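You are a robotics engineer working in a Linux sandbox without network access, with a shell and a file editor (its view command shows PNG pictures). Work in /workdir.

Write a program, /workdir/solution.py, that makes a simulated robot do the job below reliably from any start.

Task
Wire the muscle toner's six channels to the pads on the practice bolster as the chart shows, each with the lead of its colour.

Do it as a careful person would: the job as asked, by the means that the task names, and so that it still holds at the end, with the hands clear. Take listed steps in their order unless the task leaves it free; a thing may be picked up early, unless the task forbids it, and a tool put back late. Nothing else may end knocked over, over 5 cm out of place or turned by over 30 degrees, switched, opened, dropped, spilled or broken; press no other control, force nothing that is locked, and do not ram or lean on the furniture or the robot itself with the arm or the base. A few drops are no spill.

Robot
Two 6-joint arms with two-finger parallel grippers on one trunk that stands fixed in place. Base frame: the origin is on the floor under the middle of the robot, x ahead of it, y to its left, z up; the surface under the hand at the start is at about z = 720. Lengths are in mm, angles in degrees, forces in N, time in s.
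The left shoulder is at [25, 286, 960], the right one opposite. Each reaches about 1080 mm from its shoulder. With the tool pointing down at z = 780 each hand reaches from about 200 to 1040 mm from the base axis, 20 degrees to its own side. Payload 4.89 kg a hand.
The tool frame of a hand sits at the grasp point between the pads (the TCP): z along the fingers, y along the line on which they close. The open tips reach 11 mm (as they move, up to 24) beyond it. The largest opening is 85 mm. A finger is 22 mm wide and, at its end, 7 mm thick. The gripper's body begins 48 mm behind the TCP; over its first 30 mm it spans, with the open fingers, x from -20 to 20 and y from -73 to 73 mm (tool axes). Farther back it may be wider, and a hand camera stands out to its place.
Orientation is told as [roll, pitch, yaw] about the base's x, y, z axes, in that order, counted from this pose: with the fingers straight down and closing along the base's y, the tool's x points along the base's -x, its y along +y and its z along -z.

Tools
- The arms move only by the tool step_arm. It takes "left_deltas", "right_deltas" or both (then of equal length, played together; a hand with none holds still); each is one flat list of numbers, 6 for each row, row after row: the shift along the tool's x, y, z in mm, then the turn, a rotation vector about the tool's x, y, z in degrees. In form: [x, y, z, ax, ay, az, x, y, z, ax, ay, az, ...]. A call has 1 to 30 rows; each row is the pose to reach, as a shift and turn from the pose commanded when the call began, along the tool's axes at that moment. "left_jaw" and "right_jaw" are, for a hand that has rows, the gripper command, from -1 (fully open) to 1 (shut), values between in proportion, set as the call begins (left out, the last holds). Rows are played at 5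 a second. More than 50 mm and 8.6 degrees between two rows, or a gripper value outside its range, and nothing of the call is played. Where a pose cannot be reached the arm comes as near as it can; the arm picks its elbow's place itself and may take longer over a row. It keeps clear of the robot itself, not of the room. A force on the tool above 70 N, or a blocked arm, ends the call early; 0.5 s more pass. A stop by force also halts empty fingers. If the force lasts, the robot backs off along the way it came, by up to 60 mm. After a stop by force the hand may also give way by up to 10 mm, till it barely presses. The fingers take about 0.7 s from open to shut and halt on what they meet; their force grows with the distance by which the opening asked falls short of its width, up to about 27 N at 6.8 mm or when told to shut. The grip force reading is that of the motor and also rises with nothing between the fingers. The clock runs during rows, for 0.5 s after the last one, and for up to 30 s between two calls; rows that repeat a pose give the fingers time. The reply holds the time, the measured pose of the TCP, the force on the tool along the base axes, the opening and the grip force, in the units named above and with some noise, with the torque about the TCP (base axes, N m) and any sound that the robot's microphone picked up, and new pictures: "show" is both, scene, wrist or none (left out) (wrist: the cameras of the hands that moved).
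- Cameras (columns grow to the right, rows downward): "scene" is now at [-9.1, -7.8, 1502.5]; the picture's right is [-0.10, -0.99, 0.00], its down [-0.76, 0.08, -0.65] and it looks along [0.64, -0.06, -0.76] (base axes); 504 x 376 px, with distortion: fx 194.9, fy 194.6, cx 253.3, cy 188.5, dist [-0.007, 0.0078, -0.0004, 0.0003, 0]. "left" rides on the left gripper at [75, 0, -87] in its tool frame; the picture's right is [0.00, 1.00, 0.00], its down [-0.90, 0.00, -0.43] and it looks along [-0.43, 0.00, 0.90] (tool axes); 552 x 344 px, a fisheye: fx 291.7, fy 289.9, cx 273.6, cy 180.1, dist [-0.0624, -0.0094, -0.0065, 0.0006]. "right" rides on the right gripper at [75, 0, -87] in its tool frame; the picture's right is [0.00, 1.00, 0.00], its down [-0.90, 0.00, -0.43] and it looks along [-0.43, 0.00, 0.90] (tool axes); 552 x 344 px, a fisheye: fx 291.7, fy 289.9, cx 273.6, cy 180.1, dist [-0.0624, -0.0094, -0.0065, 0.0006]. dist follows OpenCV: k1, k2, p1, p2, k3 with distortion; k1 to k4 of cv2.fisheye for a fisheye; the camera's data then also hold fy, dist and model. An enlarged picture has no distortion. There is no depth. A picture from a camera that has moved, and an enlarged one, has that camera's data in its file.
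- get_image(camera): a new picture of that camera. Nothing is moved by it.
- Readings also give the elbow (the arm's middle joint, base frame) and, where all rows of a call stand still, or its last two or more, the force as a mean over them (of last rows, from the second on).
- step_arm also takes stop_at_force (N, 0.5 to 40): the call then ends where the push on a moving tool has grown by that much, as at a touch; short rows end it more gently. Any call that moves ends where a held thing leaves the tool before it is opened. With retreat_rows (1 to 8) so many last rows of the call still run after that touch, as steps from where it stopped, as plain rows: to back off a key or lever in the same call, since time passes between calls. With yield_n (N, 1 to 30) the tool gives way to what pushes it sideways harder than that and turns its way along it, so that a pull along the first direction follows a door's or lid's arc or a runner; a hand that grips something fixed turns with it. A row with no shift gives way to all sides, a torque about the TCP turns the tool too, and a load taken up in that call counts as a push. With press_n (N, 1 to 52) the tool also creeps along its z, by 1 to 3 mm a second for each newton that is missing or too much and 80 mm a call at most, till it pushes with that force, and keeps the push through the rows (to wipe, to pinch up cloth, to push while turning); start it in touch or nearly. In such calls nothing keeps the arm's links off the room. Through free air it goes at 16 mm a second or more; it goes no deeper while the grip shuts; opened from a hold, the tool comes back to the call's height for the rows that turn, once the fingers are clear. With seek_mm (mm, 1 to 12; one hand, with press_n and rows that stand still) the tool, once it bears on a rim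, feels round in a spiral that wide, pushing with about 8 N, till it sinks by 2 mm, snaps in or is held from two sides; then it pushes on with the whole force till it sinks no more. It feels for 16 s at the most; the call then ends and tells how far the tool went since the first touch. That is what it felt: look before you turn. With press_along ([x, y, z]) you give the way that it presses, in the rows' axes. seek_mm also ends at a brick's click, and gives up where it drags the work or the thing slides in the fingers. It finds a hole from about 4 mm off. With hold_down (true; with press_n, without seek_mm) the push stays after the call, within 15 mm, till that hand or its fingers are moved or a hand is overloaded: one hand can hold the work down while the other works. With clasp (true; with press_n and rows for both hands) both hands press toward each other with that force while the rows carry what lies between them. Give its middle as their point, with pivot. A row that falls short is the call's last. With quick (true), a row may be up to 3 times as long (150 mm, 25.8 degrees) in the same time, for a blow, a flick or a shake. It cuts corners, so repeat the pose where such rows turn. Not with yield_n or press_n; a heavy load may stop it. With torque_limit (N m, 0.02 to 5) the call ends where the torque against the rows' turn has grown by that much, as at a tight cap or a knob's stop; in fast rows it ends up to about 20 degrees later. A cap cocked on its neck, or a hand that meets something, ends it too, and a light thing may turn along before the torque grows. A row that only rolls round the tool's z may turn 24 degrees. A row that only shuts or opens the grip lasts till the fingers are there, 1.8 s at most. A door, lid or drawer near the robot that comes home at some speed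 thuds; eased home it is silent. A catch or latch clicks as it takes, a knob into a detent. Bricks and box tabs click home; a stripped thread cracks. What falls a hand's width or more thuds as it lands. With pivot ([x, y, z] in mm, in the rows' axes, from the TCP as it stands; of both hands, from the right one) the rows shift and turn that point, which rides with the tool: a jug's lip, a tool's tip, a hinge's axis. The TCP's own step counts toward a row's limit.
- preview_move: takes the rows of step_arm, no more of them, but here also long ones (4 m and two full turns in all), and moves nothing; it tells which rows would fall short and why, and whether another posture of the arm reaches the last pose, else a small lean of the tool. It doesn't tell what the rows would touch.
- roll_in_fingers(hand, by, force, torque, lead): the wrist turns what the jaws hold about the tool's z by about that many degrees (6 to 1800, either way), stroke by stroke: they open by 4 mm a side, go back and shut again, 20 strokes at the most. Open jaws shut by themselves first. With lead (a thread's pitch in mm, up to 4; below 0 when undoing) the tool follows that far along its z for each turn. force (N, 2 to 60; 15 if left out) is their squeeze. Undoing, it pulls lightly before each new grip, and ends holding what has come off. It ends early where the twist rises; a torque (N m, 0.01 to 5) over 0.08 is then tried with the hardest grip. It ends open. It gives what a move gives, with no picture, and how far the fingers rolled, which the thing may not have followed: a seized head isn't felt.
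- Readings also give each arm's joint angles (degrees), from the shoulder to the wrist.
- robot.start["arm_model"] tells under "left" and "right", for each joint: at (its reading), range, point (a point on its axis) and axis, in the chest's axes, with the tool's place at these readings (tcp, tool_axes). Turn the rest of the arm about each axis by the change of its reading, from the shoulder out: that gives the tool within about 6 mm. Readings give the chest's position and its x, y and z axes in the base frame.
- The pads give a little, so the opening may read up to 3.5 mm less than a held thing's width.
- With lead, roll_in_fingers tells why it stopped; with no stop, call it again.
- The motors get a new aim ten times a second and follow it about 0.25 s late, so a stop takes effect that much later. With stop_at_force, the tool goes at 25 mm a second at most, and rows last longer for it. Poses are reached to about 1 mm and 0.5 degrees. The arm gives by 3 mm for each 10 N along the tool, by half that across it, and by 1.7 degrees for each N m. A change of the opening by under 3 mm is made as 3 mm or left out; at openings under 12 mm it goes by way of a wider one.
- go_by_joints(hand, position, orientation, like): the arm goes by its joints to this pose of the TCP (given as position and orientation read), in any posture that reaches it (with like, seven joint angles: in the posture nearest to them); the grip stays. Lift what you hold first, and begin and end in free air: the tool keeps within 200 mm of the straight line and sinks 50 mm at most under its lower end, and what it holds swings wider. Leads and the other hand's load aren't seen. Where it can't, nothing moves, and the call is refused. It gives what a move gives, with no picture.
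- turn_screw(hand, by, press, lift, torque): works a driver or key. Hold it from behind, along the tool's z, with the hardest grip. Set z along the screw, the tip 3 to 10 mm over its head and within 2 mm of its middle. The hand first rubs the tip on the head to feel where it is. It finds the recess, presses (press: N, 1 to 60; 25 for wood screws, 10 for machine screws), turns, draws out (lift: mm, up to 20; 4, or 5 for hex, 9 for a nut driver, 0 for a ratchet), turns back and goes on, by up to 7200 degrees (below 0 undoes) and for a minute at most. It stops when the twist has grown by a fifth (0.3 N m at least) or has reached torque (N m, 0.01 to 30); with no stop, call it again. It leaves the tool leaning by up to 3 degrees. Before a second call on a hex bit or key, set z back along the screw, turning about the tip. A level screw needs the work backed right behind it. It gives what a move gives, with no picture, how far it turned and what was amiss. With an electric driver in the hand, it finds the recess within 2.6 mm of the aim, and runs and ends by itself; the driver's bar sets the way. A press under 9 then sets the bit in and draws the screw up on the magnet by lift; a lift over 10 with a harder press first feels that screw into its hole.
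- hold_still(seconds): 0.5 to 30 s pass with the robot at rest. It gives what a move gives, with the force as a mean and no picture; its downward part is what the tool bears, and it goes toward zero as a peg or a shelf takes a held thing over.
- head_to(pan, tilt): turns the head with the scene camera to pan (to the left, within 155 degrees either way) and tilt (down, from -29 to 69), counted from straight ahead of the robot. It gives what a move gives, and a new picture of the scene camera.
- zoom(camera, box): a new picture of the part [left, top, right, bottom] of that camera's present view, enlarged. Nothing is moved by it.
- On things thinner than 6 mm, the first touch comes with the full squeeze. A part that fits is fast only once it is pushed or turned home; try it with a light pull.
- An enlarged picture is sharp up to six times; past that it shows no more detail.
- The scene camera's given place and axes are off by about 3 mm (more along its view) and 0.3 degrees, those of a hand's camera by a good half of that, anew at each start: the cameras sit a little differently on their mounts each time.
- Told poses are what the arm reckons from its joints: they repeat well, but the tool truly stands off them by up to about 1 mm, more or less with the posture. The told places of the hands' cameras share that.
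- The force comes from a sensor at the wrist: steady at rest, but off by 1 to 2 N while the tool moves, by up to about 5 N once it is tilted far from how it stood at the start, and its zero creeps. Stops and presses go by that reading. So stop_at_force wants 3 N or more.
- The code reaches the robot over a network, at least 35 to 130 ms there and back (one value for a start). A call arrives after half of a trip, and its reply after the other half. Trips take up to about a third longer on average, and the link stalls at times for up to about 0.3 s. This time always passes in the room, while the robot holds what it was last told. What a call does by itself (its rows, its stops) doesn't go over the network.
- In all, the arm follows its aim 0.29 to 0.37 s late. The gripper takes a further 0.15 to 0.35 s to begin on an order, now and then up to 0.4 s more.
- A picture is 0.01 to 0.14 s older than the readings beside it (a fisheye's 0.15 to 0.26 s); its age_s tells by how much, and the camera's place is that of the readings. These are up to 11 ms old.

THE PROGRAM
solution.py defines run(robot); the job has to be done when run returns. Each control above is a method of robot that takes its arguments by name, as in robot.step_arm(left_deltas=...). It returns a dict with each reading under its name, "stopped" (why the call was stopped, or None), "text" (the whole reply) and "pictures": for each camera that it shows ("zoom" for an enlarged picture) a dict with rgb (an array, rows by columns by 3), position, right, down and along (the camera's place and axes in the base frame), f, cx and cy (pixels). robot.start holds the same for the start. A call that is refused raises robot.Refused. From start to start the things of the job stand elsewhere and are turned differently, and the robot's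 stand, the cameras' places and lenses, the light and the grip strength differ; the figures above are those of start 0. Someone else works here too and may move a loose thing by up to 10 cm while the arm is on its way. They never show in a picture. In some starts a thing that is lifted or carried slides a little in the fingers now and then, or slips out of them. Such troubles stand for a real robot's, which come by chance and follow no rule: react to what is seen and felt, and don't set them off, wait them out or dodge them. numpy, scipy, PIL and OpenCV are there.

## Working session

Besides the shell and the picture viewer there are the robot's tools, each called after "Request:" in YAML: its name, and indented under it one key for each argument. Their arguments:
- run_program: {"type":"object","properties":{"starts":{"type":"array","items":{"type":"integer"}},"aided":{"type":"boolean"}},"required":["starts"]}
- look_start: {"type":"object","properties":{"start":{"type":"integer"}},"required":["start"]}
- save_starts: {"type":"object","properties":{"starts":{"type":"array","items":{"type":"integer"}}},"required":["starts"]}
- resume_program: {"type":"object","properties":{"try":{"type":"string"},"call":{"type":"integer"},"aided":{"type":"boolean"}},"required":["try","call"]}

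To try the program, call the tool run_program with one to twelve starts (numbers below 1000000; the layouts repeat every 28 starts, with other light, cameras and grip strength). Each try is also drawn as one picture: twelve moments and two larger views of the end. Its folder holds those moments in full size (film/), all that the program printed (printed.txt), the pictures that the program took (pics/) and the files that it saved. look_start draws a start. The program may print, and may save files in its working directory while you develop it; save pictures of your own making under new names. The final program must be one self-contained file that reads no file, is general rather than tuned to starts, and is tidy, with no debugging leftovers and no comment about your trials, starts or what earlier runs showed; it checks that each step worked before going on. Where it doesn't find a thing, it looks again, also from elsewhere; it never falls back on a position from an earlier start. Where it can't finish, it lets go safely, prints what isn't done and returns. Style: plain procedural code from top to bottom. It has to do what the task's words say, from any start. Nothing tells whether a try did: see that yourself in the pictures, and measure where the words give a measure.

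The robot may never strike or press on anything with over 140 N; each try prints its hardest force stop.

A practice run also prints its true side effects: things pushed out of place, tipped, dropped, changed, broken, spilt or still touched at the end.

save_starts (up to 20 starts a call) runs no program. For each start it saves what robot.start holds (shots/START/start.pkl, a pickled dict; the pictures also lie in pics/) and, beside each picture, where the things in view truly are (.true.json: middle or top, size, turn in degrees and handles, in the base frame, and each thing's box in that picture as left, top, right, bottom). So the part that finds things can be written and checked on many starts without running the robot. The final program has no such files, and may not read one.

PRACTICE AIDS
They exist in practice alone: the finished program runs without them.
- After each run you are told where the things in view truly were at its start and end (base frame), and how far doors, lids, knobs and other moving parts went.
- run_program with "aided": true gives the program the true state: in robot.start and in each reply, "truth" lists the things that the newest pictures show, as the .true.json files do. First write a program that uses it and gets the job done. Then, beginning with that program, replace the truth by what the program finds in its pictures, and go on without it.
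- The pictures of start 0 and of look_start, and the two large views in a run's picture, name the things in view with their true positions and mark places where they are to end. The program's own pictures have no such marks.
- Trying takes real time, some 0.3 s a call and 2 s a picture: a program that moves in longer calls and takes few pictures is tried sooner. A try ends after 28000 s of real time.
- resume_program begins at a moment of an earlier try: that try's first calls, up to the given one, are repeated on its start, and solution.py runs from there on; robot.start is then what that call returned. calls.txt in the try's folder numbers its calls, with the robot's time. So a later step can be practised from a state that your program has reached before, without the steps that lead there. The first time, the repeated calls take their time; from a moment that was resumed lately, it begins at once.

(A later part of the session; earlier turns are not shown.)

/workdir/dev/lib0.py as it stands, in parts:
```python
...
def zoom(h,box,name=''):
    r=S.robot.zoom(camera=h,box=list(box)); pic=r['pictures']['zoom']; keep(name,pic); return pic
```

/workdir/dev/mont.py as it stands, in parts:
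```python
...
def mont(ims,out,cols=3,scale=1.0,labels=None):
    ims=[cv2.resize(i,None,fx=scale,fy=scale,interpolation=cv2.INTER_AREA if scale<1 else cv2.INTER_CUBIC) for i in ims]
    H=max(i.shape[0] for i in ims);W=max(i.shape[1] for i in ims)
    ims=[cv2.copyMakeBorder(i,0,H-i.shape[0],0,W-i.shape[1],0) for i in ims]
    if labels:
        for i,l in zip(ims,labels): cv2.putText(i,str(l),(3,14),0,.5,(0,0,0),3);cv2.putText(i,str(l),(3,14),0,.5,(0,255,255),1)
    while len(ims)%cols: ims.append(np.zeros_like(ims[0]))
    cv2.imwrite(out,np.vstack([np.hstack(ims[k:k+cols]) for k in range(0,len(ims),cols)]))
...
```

Request:
run_program:
  starts: [25,26,27,99,80,729876,78964,585385,494111,215265]

```text
start 25: the program ran to its end; ended at 1437 s after 622 calls; force stops 1, the hardest at 70 N; side effects: none; picture: runs/072_start25/film.png
truly, at the start (base frame, mm): red toner lead middle [730.0, -259.0, 722.0]; red toner plug middle [596.0, -109.0, 726.0], turned 45.0 degrees; red toner plug middle [623.0, -167.0, 726.0], turned 45.0 degrees; blue toner lead middle [693.0, -342.0, 722.0]; blue toner plug middle [553.0, -198.0, 726.0], turned 47.0 degrees; blue toner plug middle [583.0, -254.0, 726.0], turned 47.0 degrees; yellow toner lead middle [800.0, -241.0, 723.0]; yellow toner plug middle [668.0, -85.0, 726.0], turned 46.0 degrees; yellow toner plug middle [703.0, -145.0, 726.0], turned 35.0 degrees; green toner lead middle [716.0, -446.0, 722.0]; green toner plug middle [575.0, -302.0, 726.0], turned 47.0 degrees; green toner plug middle [604.0, -358.0, 726.0], turned 47.0 degrees; purple toner lead middle [810.0, -287.0, 723.0]; purple toner plug middle [674.0, -146.0, 726.0], turned 32.0 degrees; purple toner plug middle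 [694.0, -204.0, 726.0], turned 47.0 degrees; orange toner lead middle [784.0, -361.0, 722.0]
truly, at the end (base frame, mm): red toner lead middle [835.0, 349.0, 734.0]; red toner plug middle [1046.0, 429.0, 756.0], turned -139.0 degrees; red toner plug middle [741.0, 150.0, 776.0], turned -138.0 degrees; blue toner lead middle [832.0, 362.0, 734.0]; blue toner plug middle [1013.0, 402.0, 756.0], turned -139.0 degrees; blue toner plug middle [810.0, 211.0, 776.0], turned -137.0 degrees; yellow toner lead middle [755.0, 303.0, 747.0]; yellow toner plug middle [982.0, 373.0, 756.0], turned -139.0 degrees; yellow toner plug middle [673.0, 88.0, 776.0], turned -138.0 degrees; green toner lead middle [802.0, 326.0, 741.0]; green toner plug middle [949.0, 345.0, 756.0], turned -139.0 degrees; green toner plug middle [776.0, 180.0, 776.0], turned -137.0 degrees; purple toner lead middle [689.0, 278.0, 735.0]; purple toner plug middle [916.0, 317.0, 756.0], turned -139.0 degrees; purple toner plug middle [639.0, 57.0, 776.0], turned -137.0 degrees; orange toner lead middle [712.0, 256.0, 734.0]
All six channels are wired as the chart shows.

start 26: the program ran to its end; ended at 1397 s after 641 calls; force stops 0; side effects: none; picture: runs/072_start26/film.png
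truly, at the start (base frame, mm): red toner lead middle [717.0, -179.0, 722.0]; red toner plug middle [581.0, -24.0, 726.0], turned 44.0 degrees; red toner plug middle [615.0, -90.0, 726.0], turned 45.0 degrees; blue toner lead middle [669.0, -235.0, 722.0]; blue toner plug middle [524.0, -101.0, 726.0], turned 40.0 degrees; blue toner plug middle [551.0, -154.0, 726.0], turned 51.0 degrees; yellow toner lead middle [827.0, -64.0, 722.0]; yellow toner plug middle [640.0, 11.0, 726.0], turned 71.0 degrees; yellow toner plug middle [689.0, -29.0, 726.0], turned 71.0 degrees; green toner lead middle [566.0, -223.0, 722.0]; green toner plug middle [422.0, -82.0, 726.0], turned 48.0 degrees; green toner plug middle [453.0, -137.0, 726.0], turned 48.0 degrees; purple toner lead middle [749.0, -161.0, 722.0]; purple toner plug middle [612.0, -13.0, 726.0], turned 45.0 degrees; purple toner plug middle [639.0, -70.0, 726.0], turned 45.0 degrees; orange toner lead middle [680.0, -198.0, 724.0]
truly, at the end (base frame, mm): red toner lead middle [803.0, 417.0, 737.0]; red toner plug middle [725.0, 236.0, 776.0], turned -133.0 degrees; blue toner lead middle [806.0, 431.0, 743.0]; blue toner plug middle [787.0, 303.0, 776.0], turned -133.0 degrees; yellow toner lead middle [702.0, 400.0, 740.0]; yellow toner plug middle [661.0, 169.0, 776.0], turned -132.0 degrees; green toner lead middle [750.0, 369.0, 740.0]; green toner plug middle [756.0, 269.0, 776.0], turned -133.0 degrees; purple toner lead middle [642.0, 343.0, 743.0]; purple toner plug middle [873.0, 391.0, 756.0], turned -134.0 degrees; purple toner plug middle [629.0, 136.0, 776.0], turned -134.0 degrees; orange toner lead middle [693.0, 322.0, 744.0]; orange toner plug middle [843.0, 361.0, 756.0], turned -134.0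 degrees; orange toner plug middle [693.0, 203.0, 776.0], turned -133.0 degrees
All six channels are wired as the chart shows.

start 27: the program ran to its end; ended at 1539 s after 668 calls; force stops 0; side effects: none; picture: runs/072_start27/film.png
truly, at the start (base frame, mm): red toner lead middle [742.0, -298.0, 722.0]; red toner plug middle [619.0, -135.0, 726.0], turned 39.0 degrees; red toner plug middle [644.0, -199.0, 726.0], turned 47.0 degrees; blue toner lead middle [696.0, -360.0, 724.0]; blue toner plug middle [554.0, -220.0, 726.0], turned 47.0 degrees; blue toner plug middle [585.0, -273.0, 726.0], turned 57.0 degrees; yellow toner lead middle [816.0, -246.0, 722.0]; yellow toner plug middle [676.0, -100.0, 726.0], turned 47.0 degrees; yellow toner plug middle [705.0, -157.0, 726.0], turned 47.0 degrees; green toner lead middle [667.0, -360.0, 723.0]; green toner plug middle [507.0, -243.0, 726.0], turned 50.0 degrees; green toner plug middle [543.0, -289.0, 726.0], turned 57.0 degrees; purple toner lead middle [781.0, -269.0, 723.0]; purple toner plug middle [645.0, -120.0, 726.0], turned 46.0 degrees; purple toner plug middle [674.0, -177.0, 726.0], turned 44.0 degrees; orange toner lead middle [827.0, -356.0, 725.0]
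truly, at the end (base frame, mm): red toner lead middle [816.0, 337.0, 741.0]; red toner plug middle [751.0, 138.0, 776.0], turned -135.0 degrees; blue toner lead middle [794.0, 405.0, 723.0]; blue toner plug middle [817.0, 203.0, 776.0], turned -135.0 degrees; yellow toner lead middle [723.0, 297.0, 740.0]; yellow toner plug middle [687.0, 73.0, 776.0], turned -134.0 degrees; green toner lead middle [790.0, 288.0, 741.0]; green toner plug middle [936.0, 336.0, 756.0], turned -131.0 degrees; green toner plug middle [784.0, 170.0, 776.0], turned -135.0 degrees; purple toner lead middle [701.0, 248.0, 738.0]; purple toner plug middle [908.0, 304.0, 756.0], turned -131.0 degrees; purple toner plug middle [654.0, 40.0, 776.0], turned -135.0 degrees; orange toner lead middle [721.0, 212.0, 754.0]; orange toner plug middle [880.0, 271.0, 756.0], turned -131.0 degrees; orange toner plug middle [719.0, 106.0, 776.0], turned -135.0 degrees
truly, parts that move: reception desk till top drawer slides from 0 (shut) to 368 (open) mm: 0 at the start, 0 to 0 on the way, 0 at the end
All six channels are wired as the chart shows.

start 99: the program ran to its end; ended at 1413 s after 632 calls; force stops 2, the hardest at 70 N; side effects: none; picture: runs/072_start99/film.png
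truly, at the start (base frame, mm): red toner lead middle [806.0, -370.0, 725.0]; red toner plug middle [640.0, -259.0, 726.0], turned 62.0 degrees; red toner plug middle [681.0, -302.0, 726.0], turned 60.0 degrees; blue toner lead middle [614.0, -339.0, 723.0]; blue toner plug middle [501.0, -170.0, 726.0], turned 38.0 degrees; blue toner plug middle [524.0, -234.0, 727.0], turned 33.0 degrees; yellow toner lead middle [797.0, -272.0, 722.0]; yellow toner plug middle [653.0, -131.0, 726.0], turned 49.0 degrees; yellow toner plug middle [684.0, -187.0, 726.0], turned 49.0 degrees; green toner lead middle [649.0, -333.0, 724.0]; green toner plug middle [465.0, -253.0, 726.0], turned 73.0 degrees; green toner plug middle [513.0, -296.0, 727.0], turned 70.0 degrees; purple toner lead middle [752.0, -303.0, 724.0]; purple toner plug middle [611.0, -154.0, 726.0], turned 45.0 degrees; purple toner plug middle [644.0, -216.0, 726.0], turned 44.0 degrees; orange toner lead middle [664.0, -314.0, 726.0]
truly, at the end (base frame, mm): red toner lead middle [775.0, 311.0, 741.0]; red toner plug middle [705.0, 114.0, 776.0], turned -134.0 degrees; blue toner lead middle [793.0, 284.0, 735.0]; blue toner plug middle [771.0, 178.0, 776.0], turned -135.0 degrees; yellow toner lead middle [732.0, 235.0, 734.0]; yellow toner plug middle [640.0, 50.0, 776.0], turned -135.0 degrees; green toner lead middle [770.0, 256.0, 755.0]; green toner plug middle [738.0, 146.0, 776.0], turned -132.0 degrees; purple toner lead middle [649.0, 216.0, 744.0]; purple toner plug middle [898.0, 243.0, 756.0], turned -134.0 degrees; purple toner plug middle [607.0, 17.0, 776.0], turned -135.0 degrees; orange toner lead middle [651.0, 245.0, 727.0]; orange toner plug middle [869.0, 212.0, 756.0], turned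 47.0 degrees; orange toner plug middle [672.0, 82.0, 776.0], turned 45.0 degrees
All six channels are wired as the chart shows.

start 80: the program ran to its end; ended at 1408 s after 643 calls; force stops 0; side effects: none; picture: runs/072_start80/film.png
truly, at the start (base frame, mm): red toner lead middle [675.0, -347.0, 722.0]; red toner plug middle [543.0, -196.0, 726.0], turned 44.0 degrees; red toner plug middle [569.0, -253.0, 726.0], turned 44.0 degrees; blue toner lead middle [605.0, -317.0, 726.0]; blue toner plug middle [433.0, -228.0, 726.0], turned 67.0 degrees; blue toner plug middle [480.0, -271.0, 726.0], turned 67.0 degrees; yellow toner lead middle [751.0, -316.0, 722.0]; yellow toner plug middle [614.0, -168.0, 726.0], turned 49.0 degrees; yellow toner plug middle [644.0, -223.0, 726.0], turned 49.0 degrees; green toner lead middle [707.0, -507.0, 727.0]; green toner plug middle [538.0, -409.0, 728.0], turned 46.0 degrees; green toner plug middle [578.0, -446.0, 726.0], turned 64.0 degrees; purple toner lead middle [712.0, -339.0, 722.0]; purple toner plug middle [576.0, -190.0, 726.0], turned 45.0 degrees; purple toner plug middle [604.0, -247.0, 726.0], turned 45.0 degrees; orange toner lead middle [678.0, -437.0, 723.0]
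truly, at the end (base frame, mm): red toner lead middle [759.0, 267.0, 737.0]; red toner plug middle [679.0, 64.0, 776.0], turned -131.0 degrees; blue toner lead middle [782.0, 257.0, 739.0]; blue toner plug middle [740.0, 133.0, 776.0], turned -131.0 degrees; yellow toner lead middle [690.0, 215.0, 741.0]; yellow toner plug middle [911.0, 294.0, 756.0], turned -135.0 degrees; yellow toner plug middle [619.0, -5.0, 776.0], turned -130.0 degrees; green toner lead middle [713.0, 206.0, 733.0]; green toner plug middle [881.0, 262.0, 756.0], turned -135.0 degrees; green toner plug middle [710.0, 98.0, 776.0], turned -131.0 degrees; purple toner lead middle [616.0, 179.0, 741.0]; purple toner plug middle [850.0, 232.0, 756.0], turned -135.0 degrees; purple toner plug middle [588.0, -40.0, 776.0], turned -130.0 degrees; orange toner lead middle [607.0, 201.0, 732.0]; orange toner plug middle [821.0, 202.0, 756.0], turned -135.0 degrees; orange toner plug middle [649.0, 29.0, 776.0], turned 49.0 degrees
All six channels are wired as the chart shows.

start 729876: the program ran to its end; ended at 1421 s after 646 calls; force stops 0; side effects: none; picture: runs/072_start729876/film.png
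truly, at the start (base frame, mm): red toner lead middle [550.0, -215.0, 724.0]; red toner plug middle [521.0, -15.0, 726.0], turned 12.0 degrees; red toner plug middle [512.0, -80.0, 726.0], turned 12.0 degrees; blue toner lead middle [615.0, -268.0, 723.0]; blue toner plug middle [473.0, -125.0, 726.0], turned 58.0 degrees; blue toner plug middle [512.0, -175.0, 726.0], turned 58.0 degrees; yellow toner lead middle [786.0, -203.0, 723.0]; yellow toner plug middle [643.0, -56.0, 726.0], turned 48.0 degrees; yellow toner plug middle [679.0, -118.0, 726.0], turned 44.0 degrees; green toner lead middle [546.0, -281.0, 723.0]; green toner plug middle [406.0, -143.0, 726.0], turned 45.0 degrees; green toner plug middle [431.0, -193.0, 726.0], turned 45.0 degrees; purple toner lead middle [727.0, -190.0, 723.0]; purple toner plug middle [579.0, -56.0, 726.0], turned 49.0 degrees; purple toner plug middle [609.0, -109.0, 726.0], turned 50.0 degrees; orange toner lead middle [720.0, -325.0, 722.0]
truly, at the end (base frame, mm): red toner lead middle [808.0, 370.0, 740.0]; red toner plug middle [720.0, 170.0, 776.0], turned -138.0 degrees; blue toner lead middle [838.0, 367.0, 733.0]; blue toner plug middle [788.0, 232.0, 776.0], turned -138.0 degrees; yellow toner lead middle [726.0, 326.0, 745.0]; yellow toner plug middle [650.0, 110.0, 776.0], turned -138.0 degrees; green toner lead middle [776.0, 351.0, 743.0]; green toner plug middle [754.0, 201.0, 776.0], turned -138.0 degrees; purple toner lead middle [667.0, 294.0, 739.0]; purple toner plug middle [617.0, 79.0, 776.0], turned -138.0 degrees; orange toner lead middle [691.0, 274.0, 734.0]; orange toner plug middle [864.0, 303.0, 756.0], turned -139.0 degrees; orange toner plug middle [685.0, 140.0, 776.0], turned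 -138.0 degrees
All six channels are wired as the chart shows.

start 78964: the program ran to its end; ended at 1473 s after 676 calls; force stops 1, the hardest at 70 N; side effects: none; picture: runs/072_start78964/film.png
truly, at the start (base frame, mm): red toner lead middle [680.0, -199.0, 722.0]; red toner plug middle [532.0, -63.0, 726.0], turned 50.0 degrees; red toner plug middle [564.0, -118.0, 726.0], turned 50.0 degrees; blue toner lead middle [535.0, -319.0, 712.0]; blue toner plug middle [478.0, -129.0, 726.0], turned 17.0 degrees; blue toner plug middle [476.0, -192.0, 726.0], turned 17.0 degrees; yellow toner lead middle [854.0, -278.0, 725.0]; yellow toner plug middle [720.0, -131.0, 726.0], turned 48.0 degrees; yellow toner plug middle [745.0, -184.0, 726.0], turned 43.0 degrees; green toner lead middle [679.0, -388.0, 722.0]; green toner plug middle [545.0, -238.0, 726.0], turned 44.0 degrees; green toner plug middle [572.0, -295.0, 726.0], turned 44.0 degrees; purple toner lead middle [832.0, -272.0, 722.0]; purple toner plug middle [676.0, -147.0, 726.0], turned 49.0 degrees; purple toner plug middle [711.0, -196.0, 726.0], turned 52.0 degrees; orange toner lead middle [728.0, -165.0, 724.0]
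truly, at the end (base frame, mm): red toner lead middle [838.0, 350.0, 735.0]; red toner plug middle [762.0, 137.0, 776.0], turned -136.0 degrees; blue toner lead middle [865.0, 336.0, 732.0]; blue toner plug middle [1021.0, 392.0, 756.0], turned -137.0 degrees; blue toner plug middle [828.0, 201.0, 776.0], turned -136.0 degrees; yellow toner lead middle [755.0, 303.0, 741.0]; yellow toner plug middle [990.0, 363.0, 756.0], turned -137.0 degrees; yellow toner plug middle [695.0, 74.0, 776.0], turned -136.0 degrees; green toner lead middle [786.0, 296.0, 742.0]; green toner plug middle [958.0, 334.0, 756.0], turned -137.0 degrees; green toner plug middle [794.0, 170.0, 776.0], turned -135.0 degrees; purple toner lead middle [698.0, 251.0, 748.0]; purple toner plug middle [927.0, 305.0, 756.0], turned -137.0 degrees; purple toner plug middle [662.0, 42.0, 776.0], turned -137.0 degrees; orange toner lead middle [728.0, 205.0, 751.0]; orange toner plug middle [895.0, 275.0, 756.0], turned -137.0 degrees
All six channels are wired as the chart shows.

start 585385: the program ran to its end; ended at 1419 s after 633 calls; force stops 0; side effects: none; picture: runs/072_start585385/film.png
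truly, at the start (base frame, mm): red toner lead middle [752.0, -369.0, 722.0]; red toner plug middle [617.0, -220.0, 726.0], turned 45.0 degrees; red toner plug middle [645.0, -277.0, 726.0], turned 45.0 degrees; blue toner lead middle [724.0, -469.0, 722.0]; blue toner plug middle [587.0, -321.0, 726.0], turned 46.0 degrees; blue toner plug middle [615.0, -379.0, 726.0], turned 45.0 degrees; yellow toner lead middle [817.0, -321.0, 723.0]; yellow toner plug middle [682.0, -168.0, 726.0], turned 46.0 degrees; yellow toner plug middle [712.0, -229.0, 726.0], turned 51.0 degrees; green toner lead middle [546.0, -378.0, 719.0]; green toner plug middle [513.0, -180.0, 726.0], turned 11.0 degrees; green toner plug middle [504.0, -243.0, 726.0], turned 11.0 degrees; purple toner lead middle [783.0, -333.0, 723.0]; purple toner plug middle [646.0, -190.0, 726.0], turned 47.0 degrees; purple toner plug middle [670.0, -242.0, 726.0], turned 48.0 degrees; orange toner lead middle [723.0, -399.0, 722.0]
truly, at the end (base frame, mm): red toner lead middle [804.0, 294.0, 735.0]; red toner plug middle [1034.0, 359.0, 756.0], turned -137.0 degrees; red toner plug middle [706.0, 112.0, 776.0], turned -136.0 degrees; blue toner lead middle [808.0, 285.0, 736.0]; blue toner plug middle [1002.0, 330.0, 756.0], turned -137.0 degrees; blue toner plug middle [772.0, 176.0, 776.0], turned -135.0 degrees; yellow toner lead middle [721.0, 251.0, 743.0]; yellow toner plug middle [971.0, 300.0, 756.0], turned -137.0 degrees; yellow toner plug middle [639.0, 48.0, 776.0], turned -136.0 degrees; green toner lead middle [755.0, 237.0, 734.0]; green toner plug middle [939.0, 271.0, 756.0], turned -137.0 degrees; green toner plug middle [739.0, 144.0, 776.0], turned -137.0 degrees; purple toner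 lead middle [676.0, 186.0, 759.0]; purple toner plug middle [908.0, 242.0, 756.0], turned -137.0 degrees; purple toner plug middle [605.0, 18.0, 776.0], turned -136.0 degrees; orange toner lead middle [670.0, 184.0, 747.0]
All six channels are wired as the chart shows.

start 494111: the program ran to its end; ended at 3133 s after 1446 calls; force stops 3, the hardest at 74 N; side effects: none; picture: runs/072_start494111/film.png
truly, at the start (base frame, mm): red toner lead middle [753.0, -277.0, 723.0]; red toner plug middle [609.0, -133.0, 726.0], turned 44.0 degrees; red toner plug middle [644.0, -195.0, 726.0], turned 40.0 degrees; blue toner lead middle [691.0, -335.0, 722.0]; blue toner plug middle [549.0, -193.0, 726.0], turned 48.0 degrees; blue toner plug middle [579.0, -249.0, 726.0], turned 48.0 degrees; yellow toner lead middle [813.0, -238.0, 722.0]; yellow toner plug middle [677.0, -89.0, 726.0], turned 45.0 degrees; yellow toner plug middle [705.0, -147.0, 726.0], turned 45.0 degrees; green toner lead middle [719.0, -471.0, 722.0]; green toner plug middle [597.0, -311.0, 726.0], turned 40.0 degrees; green toner plug middle [620.0, -371.0, 726.0], turned 40.0 degrees; purple toner lead middle [776.0, -272.0, 723.0]; purple toner plug middle [656.0, -112.0, 726.0], turned 47.0 degrees; purple toner plug middle [685.0, -164.0, 726.0], turned 30.0 degrees; orange toner lead middle [694.0, -276.0, 722.0]
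truly, at the end (base frame, mm): red toner lead middle [821.0, 325.0, 751.0]; red toner plug middle [615.0, 112.0, 734.0], turned 138.0 degrees; blue toner lead middle [837.0, 349.0, 733.0]; blue toner plug middle [795.0, 222.0, 776.0], turned -127.0 degrees; yellow toner lead middle [757.0, 301.0, 747.0]; yellow toner plug middle [683.0, 76.0, 776.0], turned -127.0 degrees; green toner lead middle [796.0, 332.0, 740.0]; green toner plug middle [767.0, 185.0, 776.0], turned -126.0 degrees; purple toner lead middle [695.0, 258.0, 743.0]; purple toner plug middle [921.0, 322.0, 756.0], turned -139.0 degrees; purple toner plug middle [656.0, 39.0, 776.0], turned -128.0 degrees; orange toner lead middle [723.0, 248.0, 733.0]; orange toner plug middle [889.0, 294.0, 756.0], turned -139.0 degrees; orange toner plug middle [712.0, 112.0, 776.0], turned -127.0 degrees
Setback: the left hand was held up on its way.
Setback: the left hand was held up on its way.
Setback: the left hand was held up on its way.
Setback: the left hand was held up on its way.
Setback: the left hand was held up on its way.
Setback: the left hand was held up on its way.
Setback: the left hand was held up on its way.
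Setback: the left hand was held up on its way.
Not done: the red lead is not in the bolster.

start 215265: the program ran to its end; ended at 2686 s after 1119 calls; force stops 0; side effects: none; picture: runs/072_start215265/film.png
truly, at the start (base frame, mm): red toner lead middle [706.0, -300.0, 723.0]; red toner plug middle [561.0, -153.0, 726.0], turned 47.0 degrees; red toner plug middle [602.0, -216.0, 726.0], turned 40.0 degrees; blue toner lead middle [563.0, -345.0, 723.0]; blue toner plug middle [501.0, -157.0, 726.0], turned 20.0 degrees; blue toner plug middle [502.0, -221.0, 726.0], turned 20.0 degrees; yellow toner lead middle [783.0, -280.0, 722.0]; yellow toner plug middle [642.0, -138.0, 726.0], turned 46.0 degrees; yellow toner plug middle [669.0, -194.0, 726.0], turned 47.0 degrees; green toner lead middle [719.0, -449.0, 722.0]; green toner plug middle [554.0, -334.0, 726.0], turned 58.0 degrees; green toner plug middle [594.0, -384.0, 726.0], turned 58.0 degrees; purple toner lead middle [753.0, -306.0, 728.0]; purple toner plug middle [613.0, -161.0, 726.0], turned 43.0 degrees; purple toner plug middle [646.0, -215.0, 726.0], turned 44.0 degrees; orange toner lead middle [807.0, -384.0, 727.0]
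truly, at the end (base frame, mm): red toner lead middle [770.0, 318.0, 740.0]; red toner plug middle [702.0, 119.0, 776.0], turned -135.0 degrees; blue toner lead middle [765.0, 386.0, 723.0]; blue toner plug middle [767.0, 184.0, 776.0], turned -138.0 degrees; yellow toner lead middle [681.0, 276.0, 738.0]; yellow toner plug middle [637.0, 54.0, 776.0], turned -135.0 degrees; green toner lead middle [738.0, 258.0, 735.0]; green toner plug middle [899.0, 304.0, 756.0], turned -131.0 degrees; green toner plug middle [735.0, 151.0, 776.0], turned -135.0 degrees; purple toner lead middle [630.0, 227.0, 735.0]; purple toner plug middle [871.0, 271.0, 756.0], turned -131.0 degrees; purple toner plug middle [604.0, 22.0, 776.0], turned 45.0 degrees; orange toner lead middle [674.0, 177.0, 759.0]; orange toner plug middle [842.0, 239.0, 756.0], turned -131.0 degrees; orange toner plug middle [669.0, 87.0, 776.0], turned -136.0 degrees
truly, parts that move: reception desk till top drawer slides from 0 (shut) to 368 (open) mm: 0 at the start, 0 to 0 on the way, 0 at the end
Setback: the blue plug did not snap into the toner.
Setback: the blue plug did not snap into the toner.
Setback: the left hand was held up on its way.
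Setback: the blue plug did not snap into the toner.
All six channels are wired as the chart shows.
```

```bash
cd /workdir; F=""; for s in 25 26 27 99 80 729876 78964 585385 494111 215265; do F="$F $(ls runs/072_start$s/pics/*zoom.png | sort -t/ -k4 -n | tail -5 | head -1)"; done; echo $F; cat dev/mont.py; cat dev/replay.py; cat dev/tv.py; ls runs/072_start25 runs/072_start25/film
```

```text
runs/072_start25/pics/665_zoom.png runs/072_start26/pics/687_zoom.png runs/072_start27/pics/716_zoom.png runs/072_start99/pics/677_zoom.png runs/072_start80/pics/686_zoom.png runs/072_start729876/pics/690_zoom.png runs/072_start78964/pics/722_zoom.png runs/072_start585385/pics/678_zoom.png runs/072_start494111/pics/1498_zoom.png runs/072_start215265/pics/1165_zoom.png
import sys,cv2,numpy as np
def mont(ims,out,cols=3,scale=1.0,labels=None):
    ims=[cv2.resize(i,None,fx=scale,fy=scale,interpolation=cv2.INTER_AREA if scale<1 else cv2.INTER_CUBIC) for i in ims]
    H=max(i.shape[0] for i in ims);W=max(i.shape[1] for i in ims)
    ims=[cv2.copyMakeBorder(i,0,H-i.shape[0],0,W-i.shape[1],0) for i in ims]
    if labels:
        for i,l in zip(ims,labels): cv2.putText(i,str(l),(3,14),0,.5,(0,0,0),3);cv2.putText(i,str(l),(3,14),0,.5,(0,255,255),1)
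    while len(ims)%cols: ims.append(np.zeros_like(ims[0]))
    cv2.imwrite(out,np.vstack([np.hstack(ims[k:k+cols]) for k in range(0,len(ims),cols)]))
if __name__=='__main__':
    out,cols,scale=sys.argv[1],int(sys.argv[2]),float(sys.argv[3])
    mont([cv2.imread(f) for f in sys.argv[4:]],out,cols,scale,[f.split('/')[-1] for f in sys.argv[4:]])
# rebuild the head-camera views of a try made by the final build
exec(open('/workdir/dev/lib.py').read())
import os
setup(1)
for run in sys.argv[1:]:
    d=f'/workdir/runs/{run}'; os.chdir(d)
    L=[l.split() for l in open('calls.txt')]
    P=[int(l[0]) for l in L if l[3] in('zoom','get_image','head_to')]
    F=[f for f in sorted(glob.glob('pics/*.png'),key=lambda f:int(f.split('/')[-1].split('_')[0])) if not f.split('/')[-1].startswith('000')]
    assert len(P)==len(F)
    kinds=[f.split('_')[1][0] for f in F]; K=[0]
    def call(tool,**a):
        p=loadpic(F[K[0]]); CALLS[0]=P[K[0]]; K[0]+=1
        return {'pictures':{'scene':p,'zoom':p}}
    def note(*a): pass
    job.wiring=None; job.seated=set(); survey()
    for i in range(K[0],len(F)):
        if ''.join(kinds[i:i+6])=='szzzzz':
            K[0]=i; job.seated={(c,n) for c in LEADS for n in('toner','bolster')}
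            real=seat_shows
            def seat_shows(dv,c,real=real): return real(dv,c)-0.3
            look_over_table(); seat_shows=real
    print(run,len(job.seated),job.toner.pose.round(1),job.bolster.pose.round(1),job.chart.pose.round(1),job.mat.pose.round(1))
exec(open('/workdir/dev/lib.py').read())
import os; MY,SY=(280,820) if os.environ.get("FULL") else (150,560)
setup(1); ims=[]; lab=[]
cols=int(sys.argv[1]); step=float(sys.argv[2])
for a in sys.argv[3:]:
    r,*sel=a.split(':')
    fs=sorted(glob.glob(f'/workdir/runs/{r}/view_*.pkl'),key=lambda f:int(f.split('_')[-1][:-4]))
    if sel: fs=[fs[int(i)] for i in sel[0].split(',')]
    for f in fs:
        p=loadview(f); im=topview(p,None,(MY,80),(1150,SY),step)
        for g in job.plugs:
            q=to_device(job.mat,g.place); cv2.circle(im,(int((q[1]-80+575)/step),int((MY+SY/2-q[0])/step)),int(30/step),(0,0,0),1)
        ims.append(im); lab.append(r+' '+f.split('_')[-1][:-4])
mont(ims,'/workdir/v/a.png',cols,1,lab)
runs/072_start25:
calls.txt
film
film.png
pics
printed.txt
solution.py

runs/072_start25/film:
00_0s.png
01_62s.png
02_135s.png
03_206s.png
04_303s.png
05_466s.png
06_688s.png
07_830s.png
08_924s.png
09_1125s.png
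10_1300s.png
11_1437s.png
```

View /workdir/runs/072_start494111/film.png

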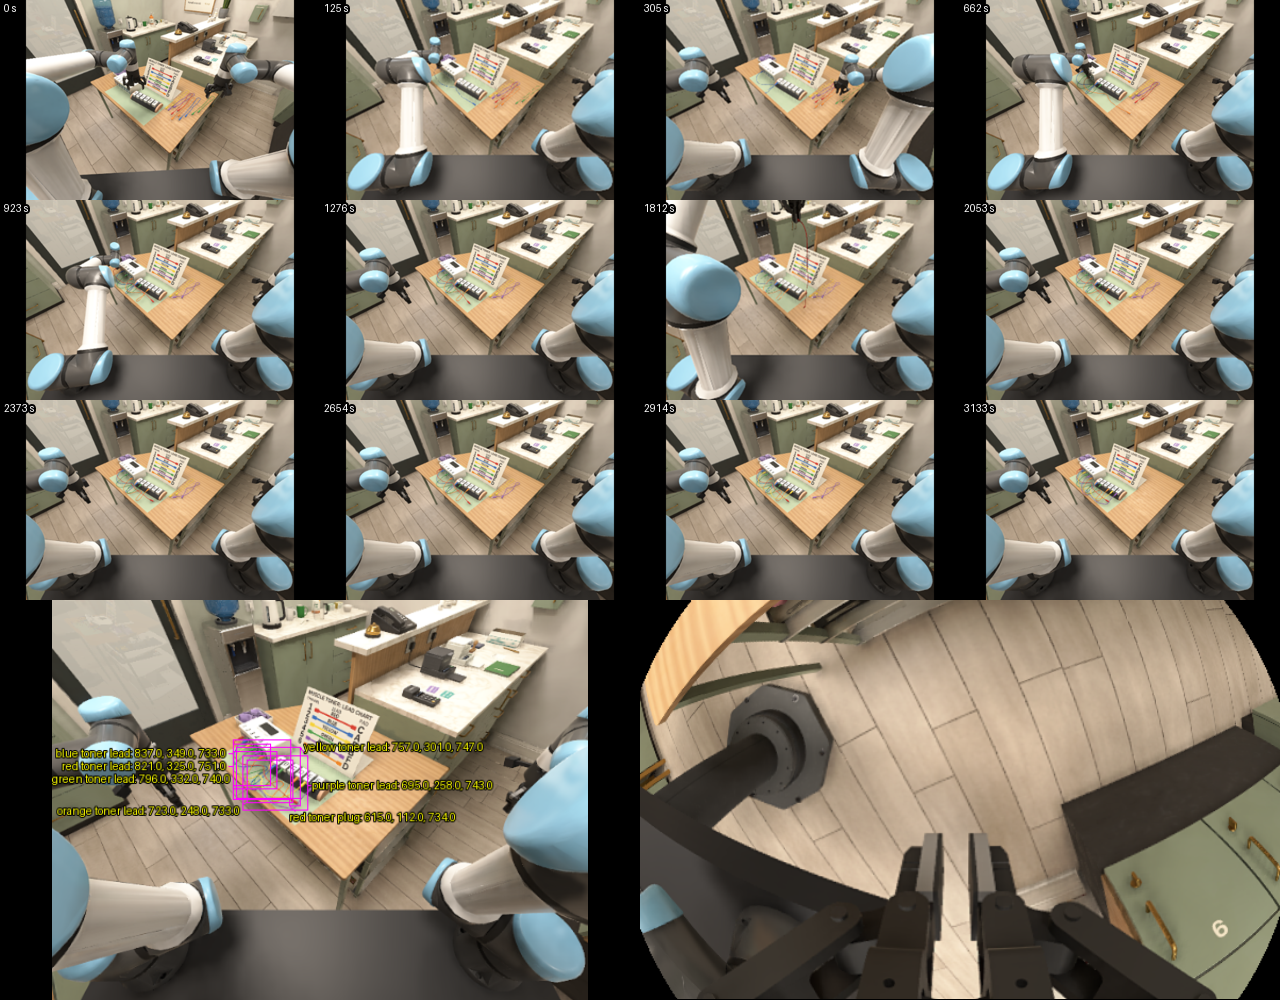

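```bash
cd /workdir; cat > dev/ends.py <<'E'
import sys,glob,cv2
sys.path.insert(0,'/workdir/dev')
from mont import mont
ims=[];lab=[]
for r in sys.argv[2:]:
    F=sorted(glob.glob(f'/workdir/runs/{r}/pics/*zoom.png'),key=lambda f:int(f.split('/')[-1].split('_')[0]))
    for f in (F[-4],F[-3]): ims.append(cv2.imread(f)); lab.append(r)
mont(ims,sys.argv[1],4,0.9,lab)
E
python dev/ends.py v/e1.png 072_start25 072_start26 072_start27 072_start99 072_start80 072_start729876; python dev/ends.py v/e2.png 072_start78964 072_start585385 072_start494111 072_start215265; (time python dev/replay.py 072_start494111 072_start215265) 2>&1 | tail
```

```text
072_start494111 11 [999.6 362.7 -48.9] [750.1 124.2 -37.5] [928.2   8.9 -42.4] [733.6 329.2 -44.8]
072_start215265 12 [917.2 309.6 -41.8] [687.9  92.  -45.7] [879.4 -51.4 -35.4] [682.3 291.5 -45.5]

real	4m31.737s
user	4m33.845s
sys	0m3.298s
```

View /workdir/v/e1.png

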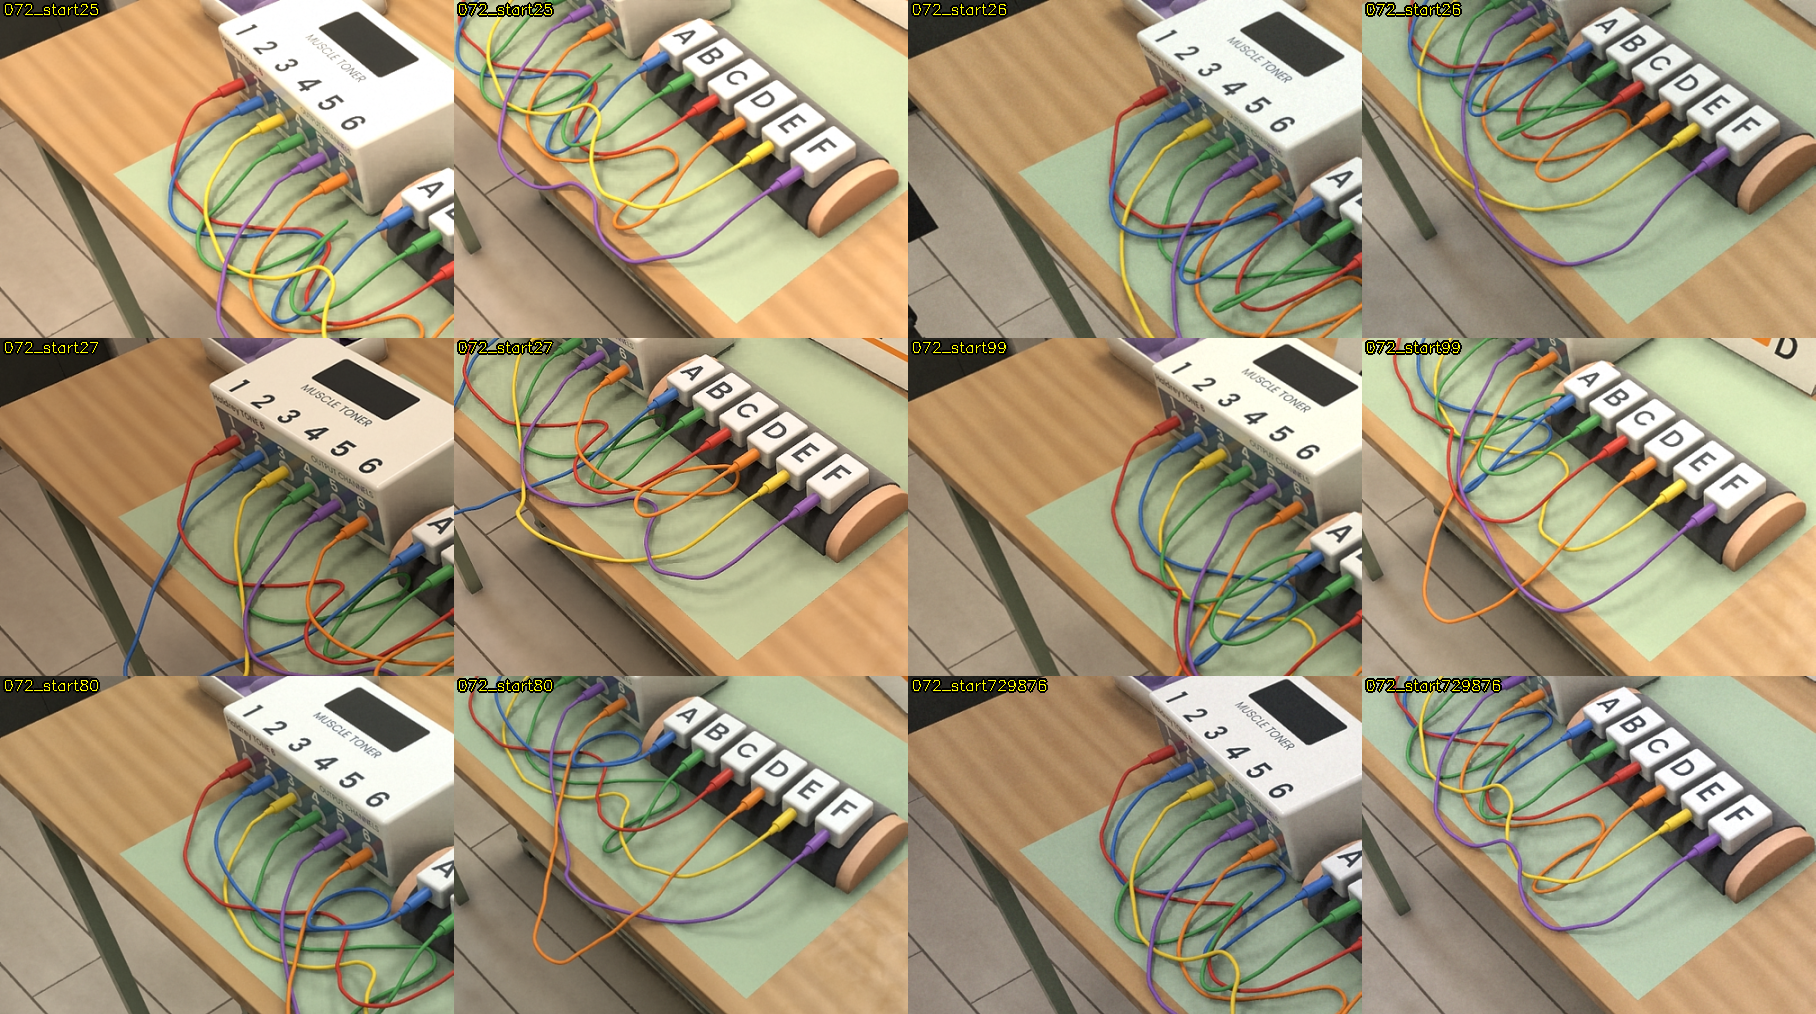

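View /workdir/v/e2.png

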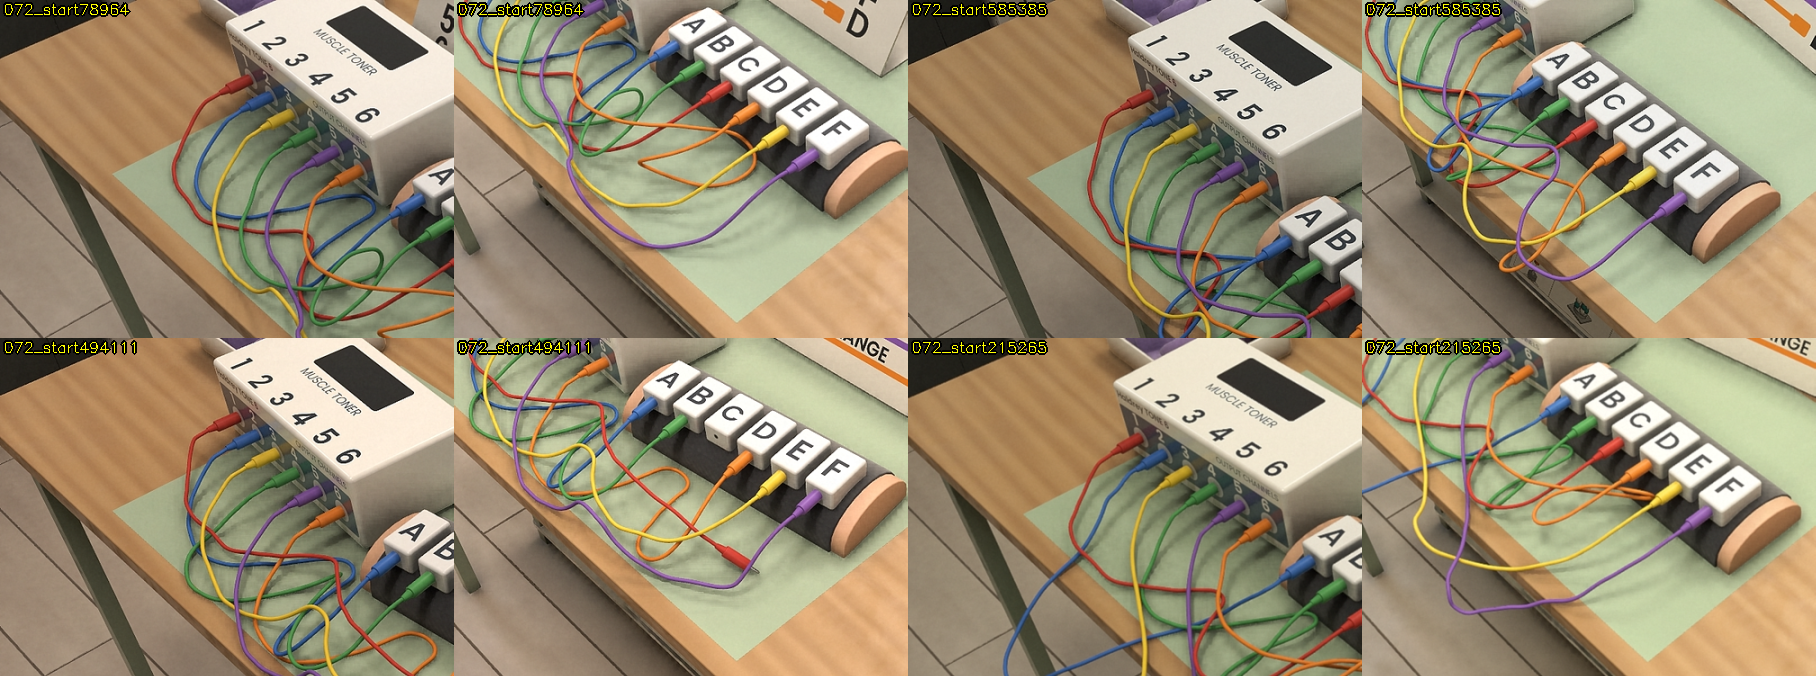

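```bash
cd /workdir; head -3 runs/072_start494111/calls.txt; grep -c . runs/072_start494111/calls.txt; awk 'NF>4' runs/072_start494111/calls.txt | head -5; ls runs/072_start494111/view_* | sort -t_ -k3 -n | tr '\n' ' ' | sed 's/runs.072_start494111.view_//g'; python dev/tv.py 4 2.5 072_start494111:0,1,2,3,4,5,6,7,8,9,10,11,12,13,14,15,16,17,18,19,20,21,22,23
```

```text
1 4.9 s step_arm
2 6.0 s head_to
3 6.1 s zoom
1446
015.pkl 093.pkl 136.pkl 161.pkl 217.pkl 256.pkl 329.pkl 373.pkl 457.pkl 525.pkl 593.pkl 654.pkl 720.pkl 787.pkl 861.pkl 929.pkl 995.pkl 1066.pkl 1135.pkl 1203.pkl 1225.pkl 1292.pkl 1336.pkl 1403.pkl 1446.pkl 
```

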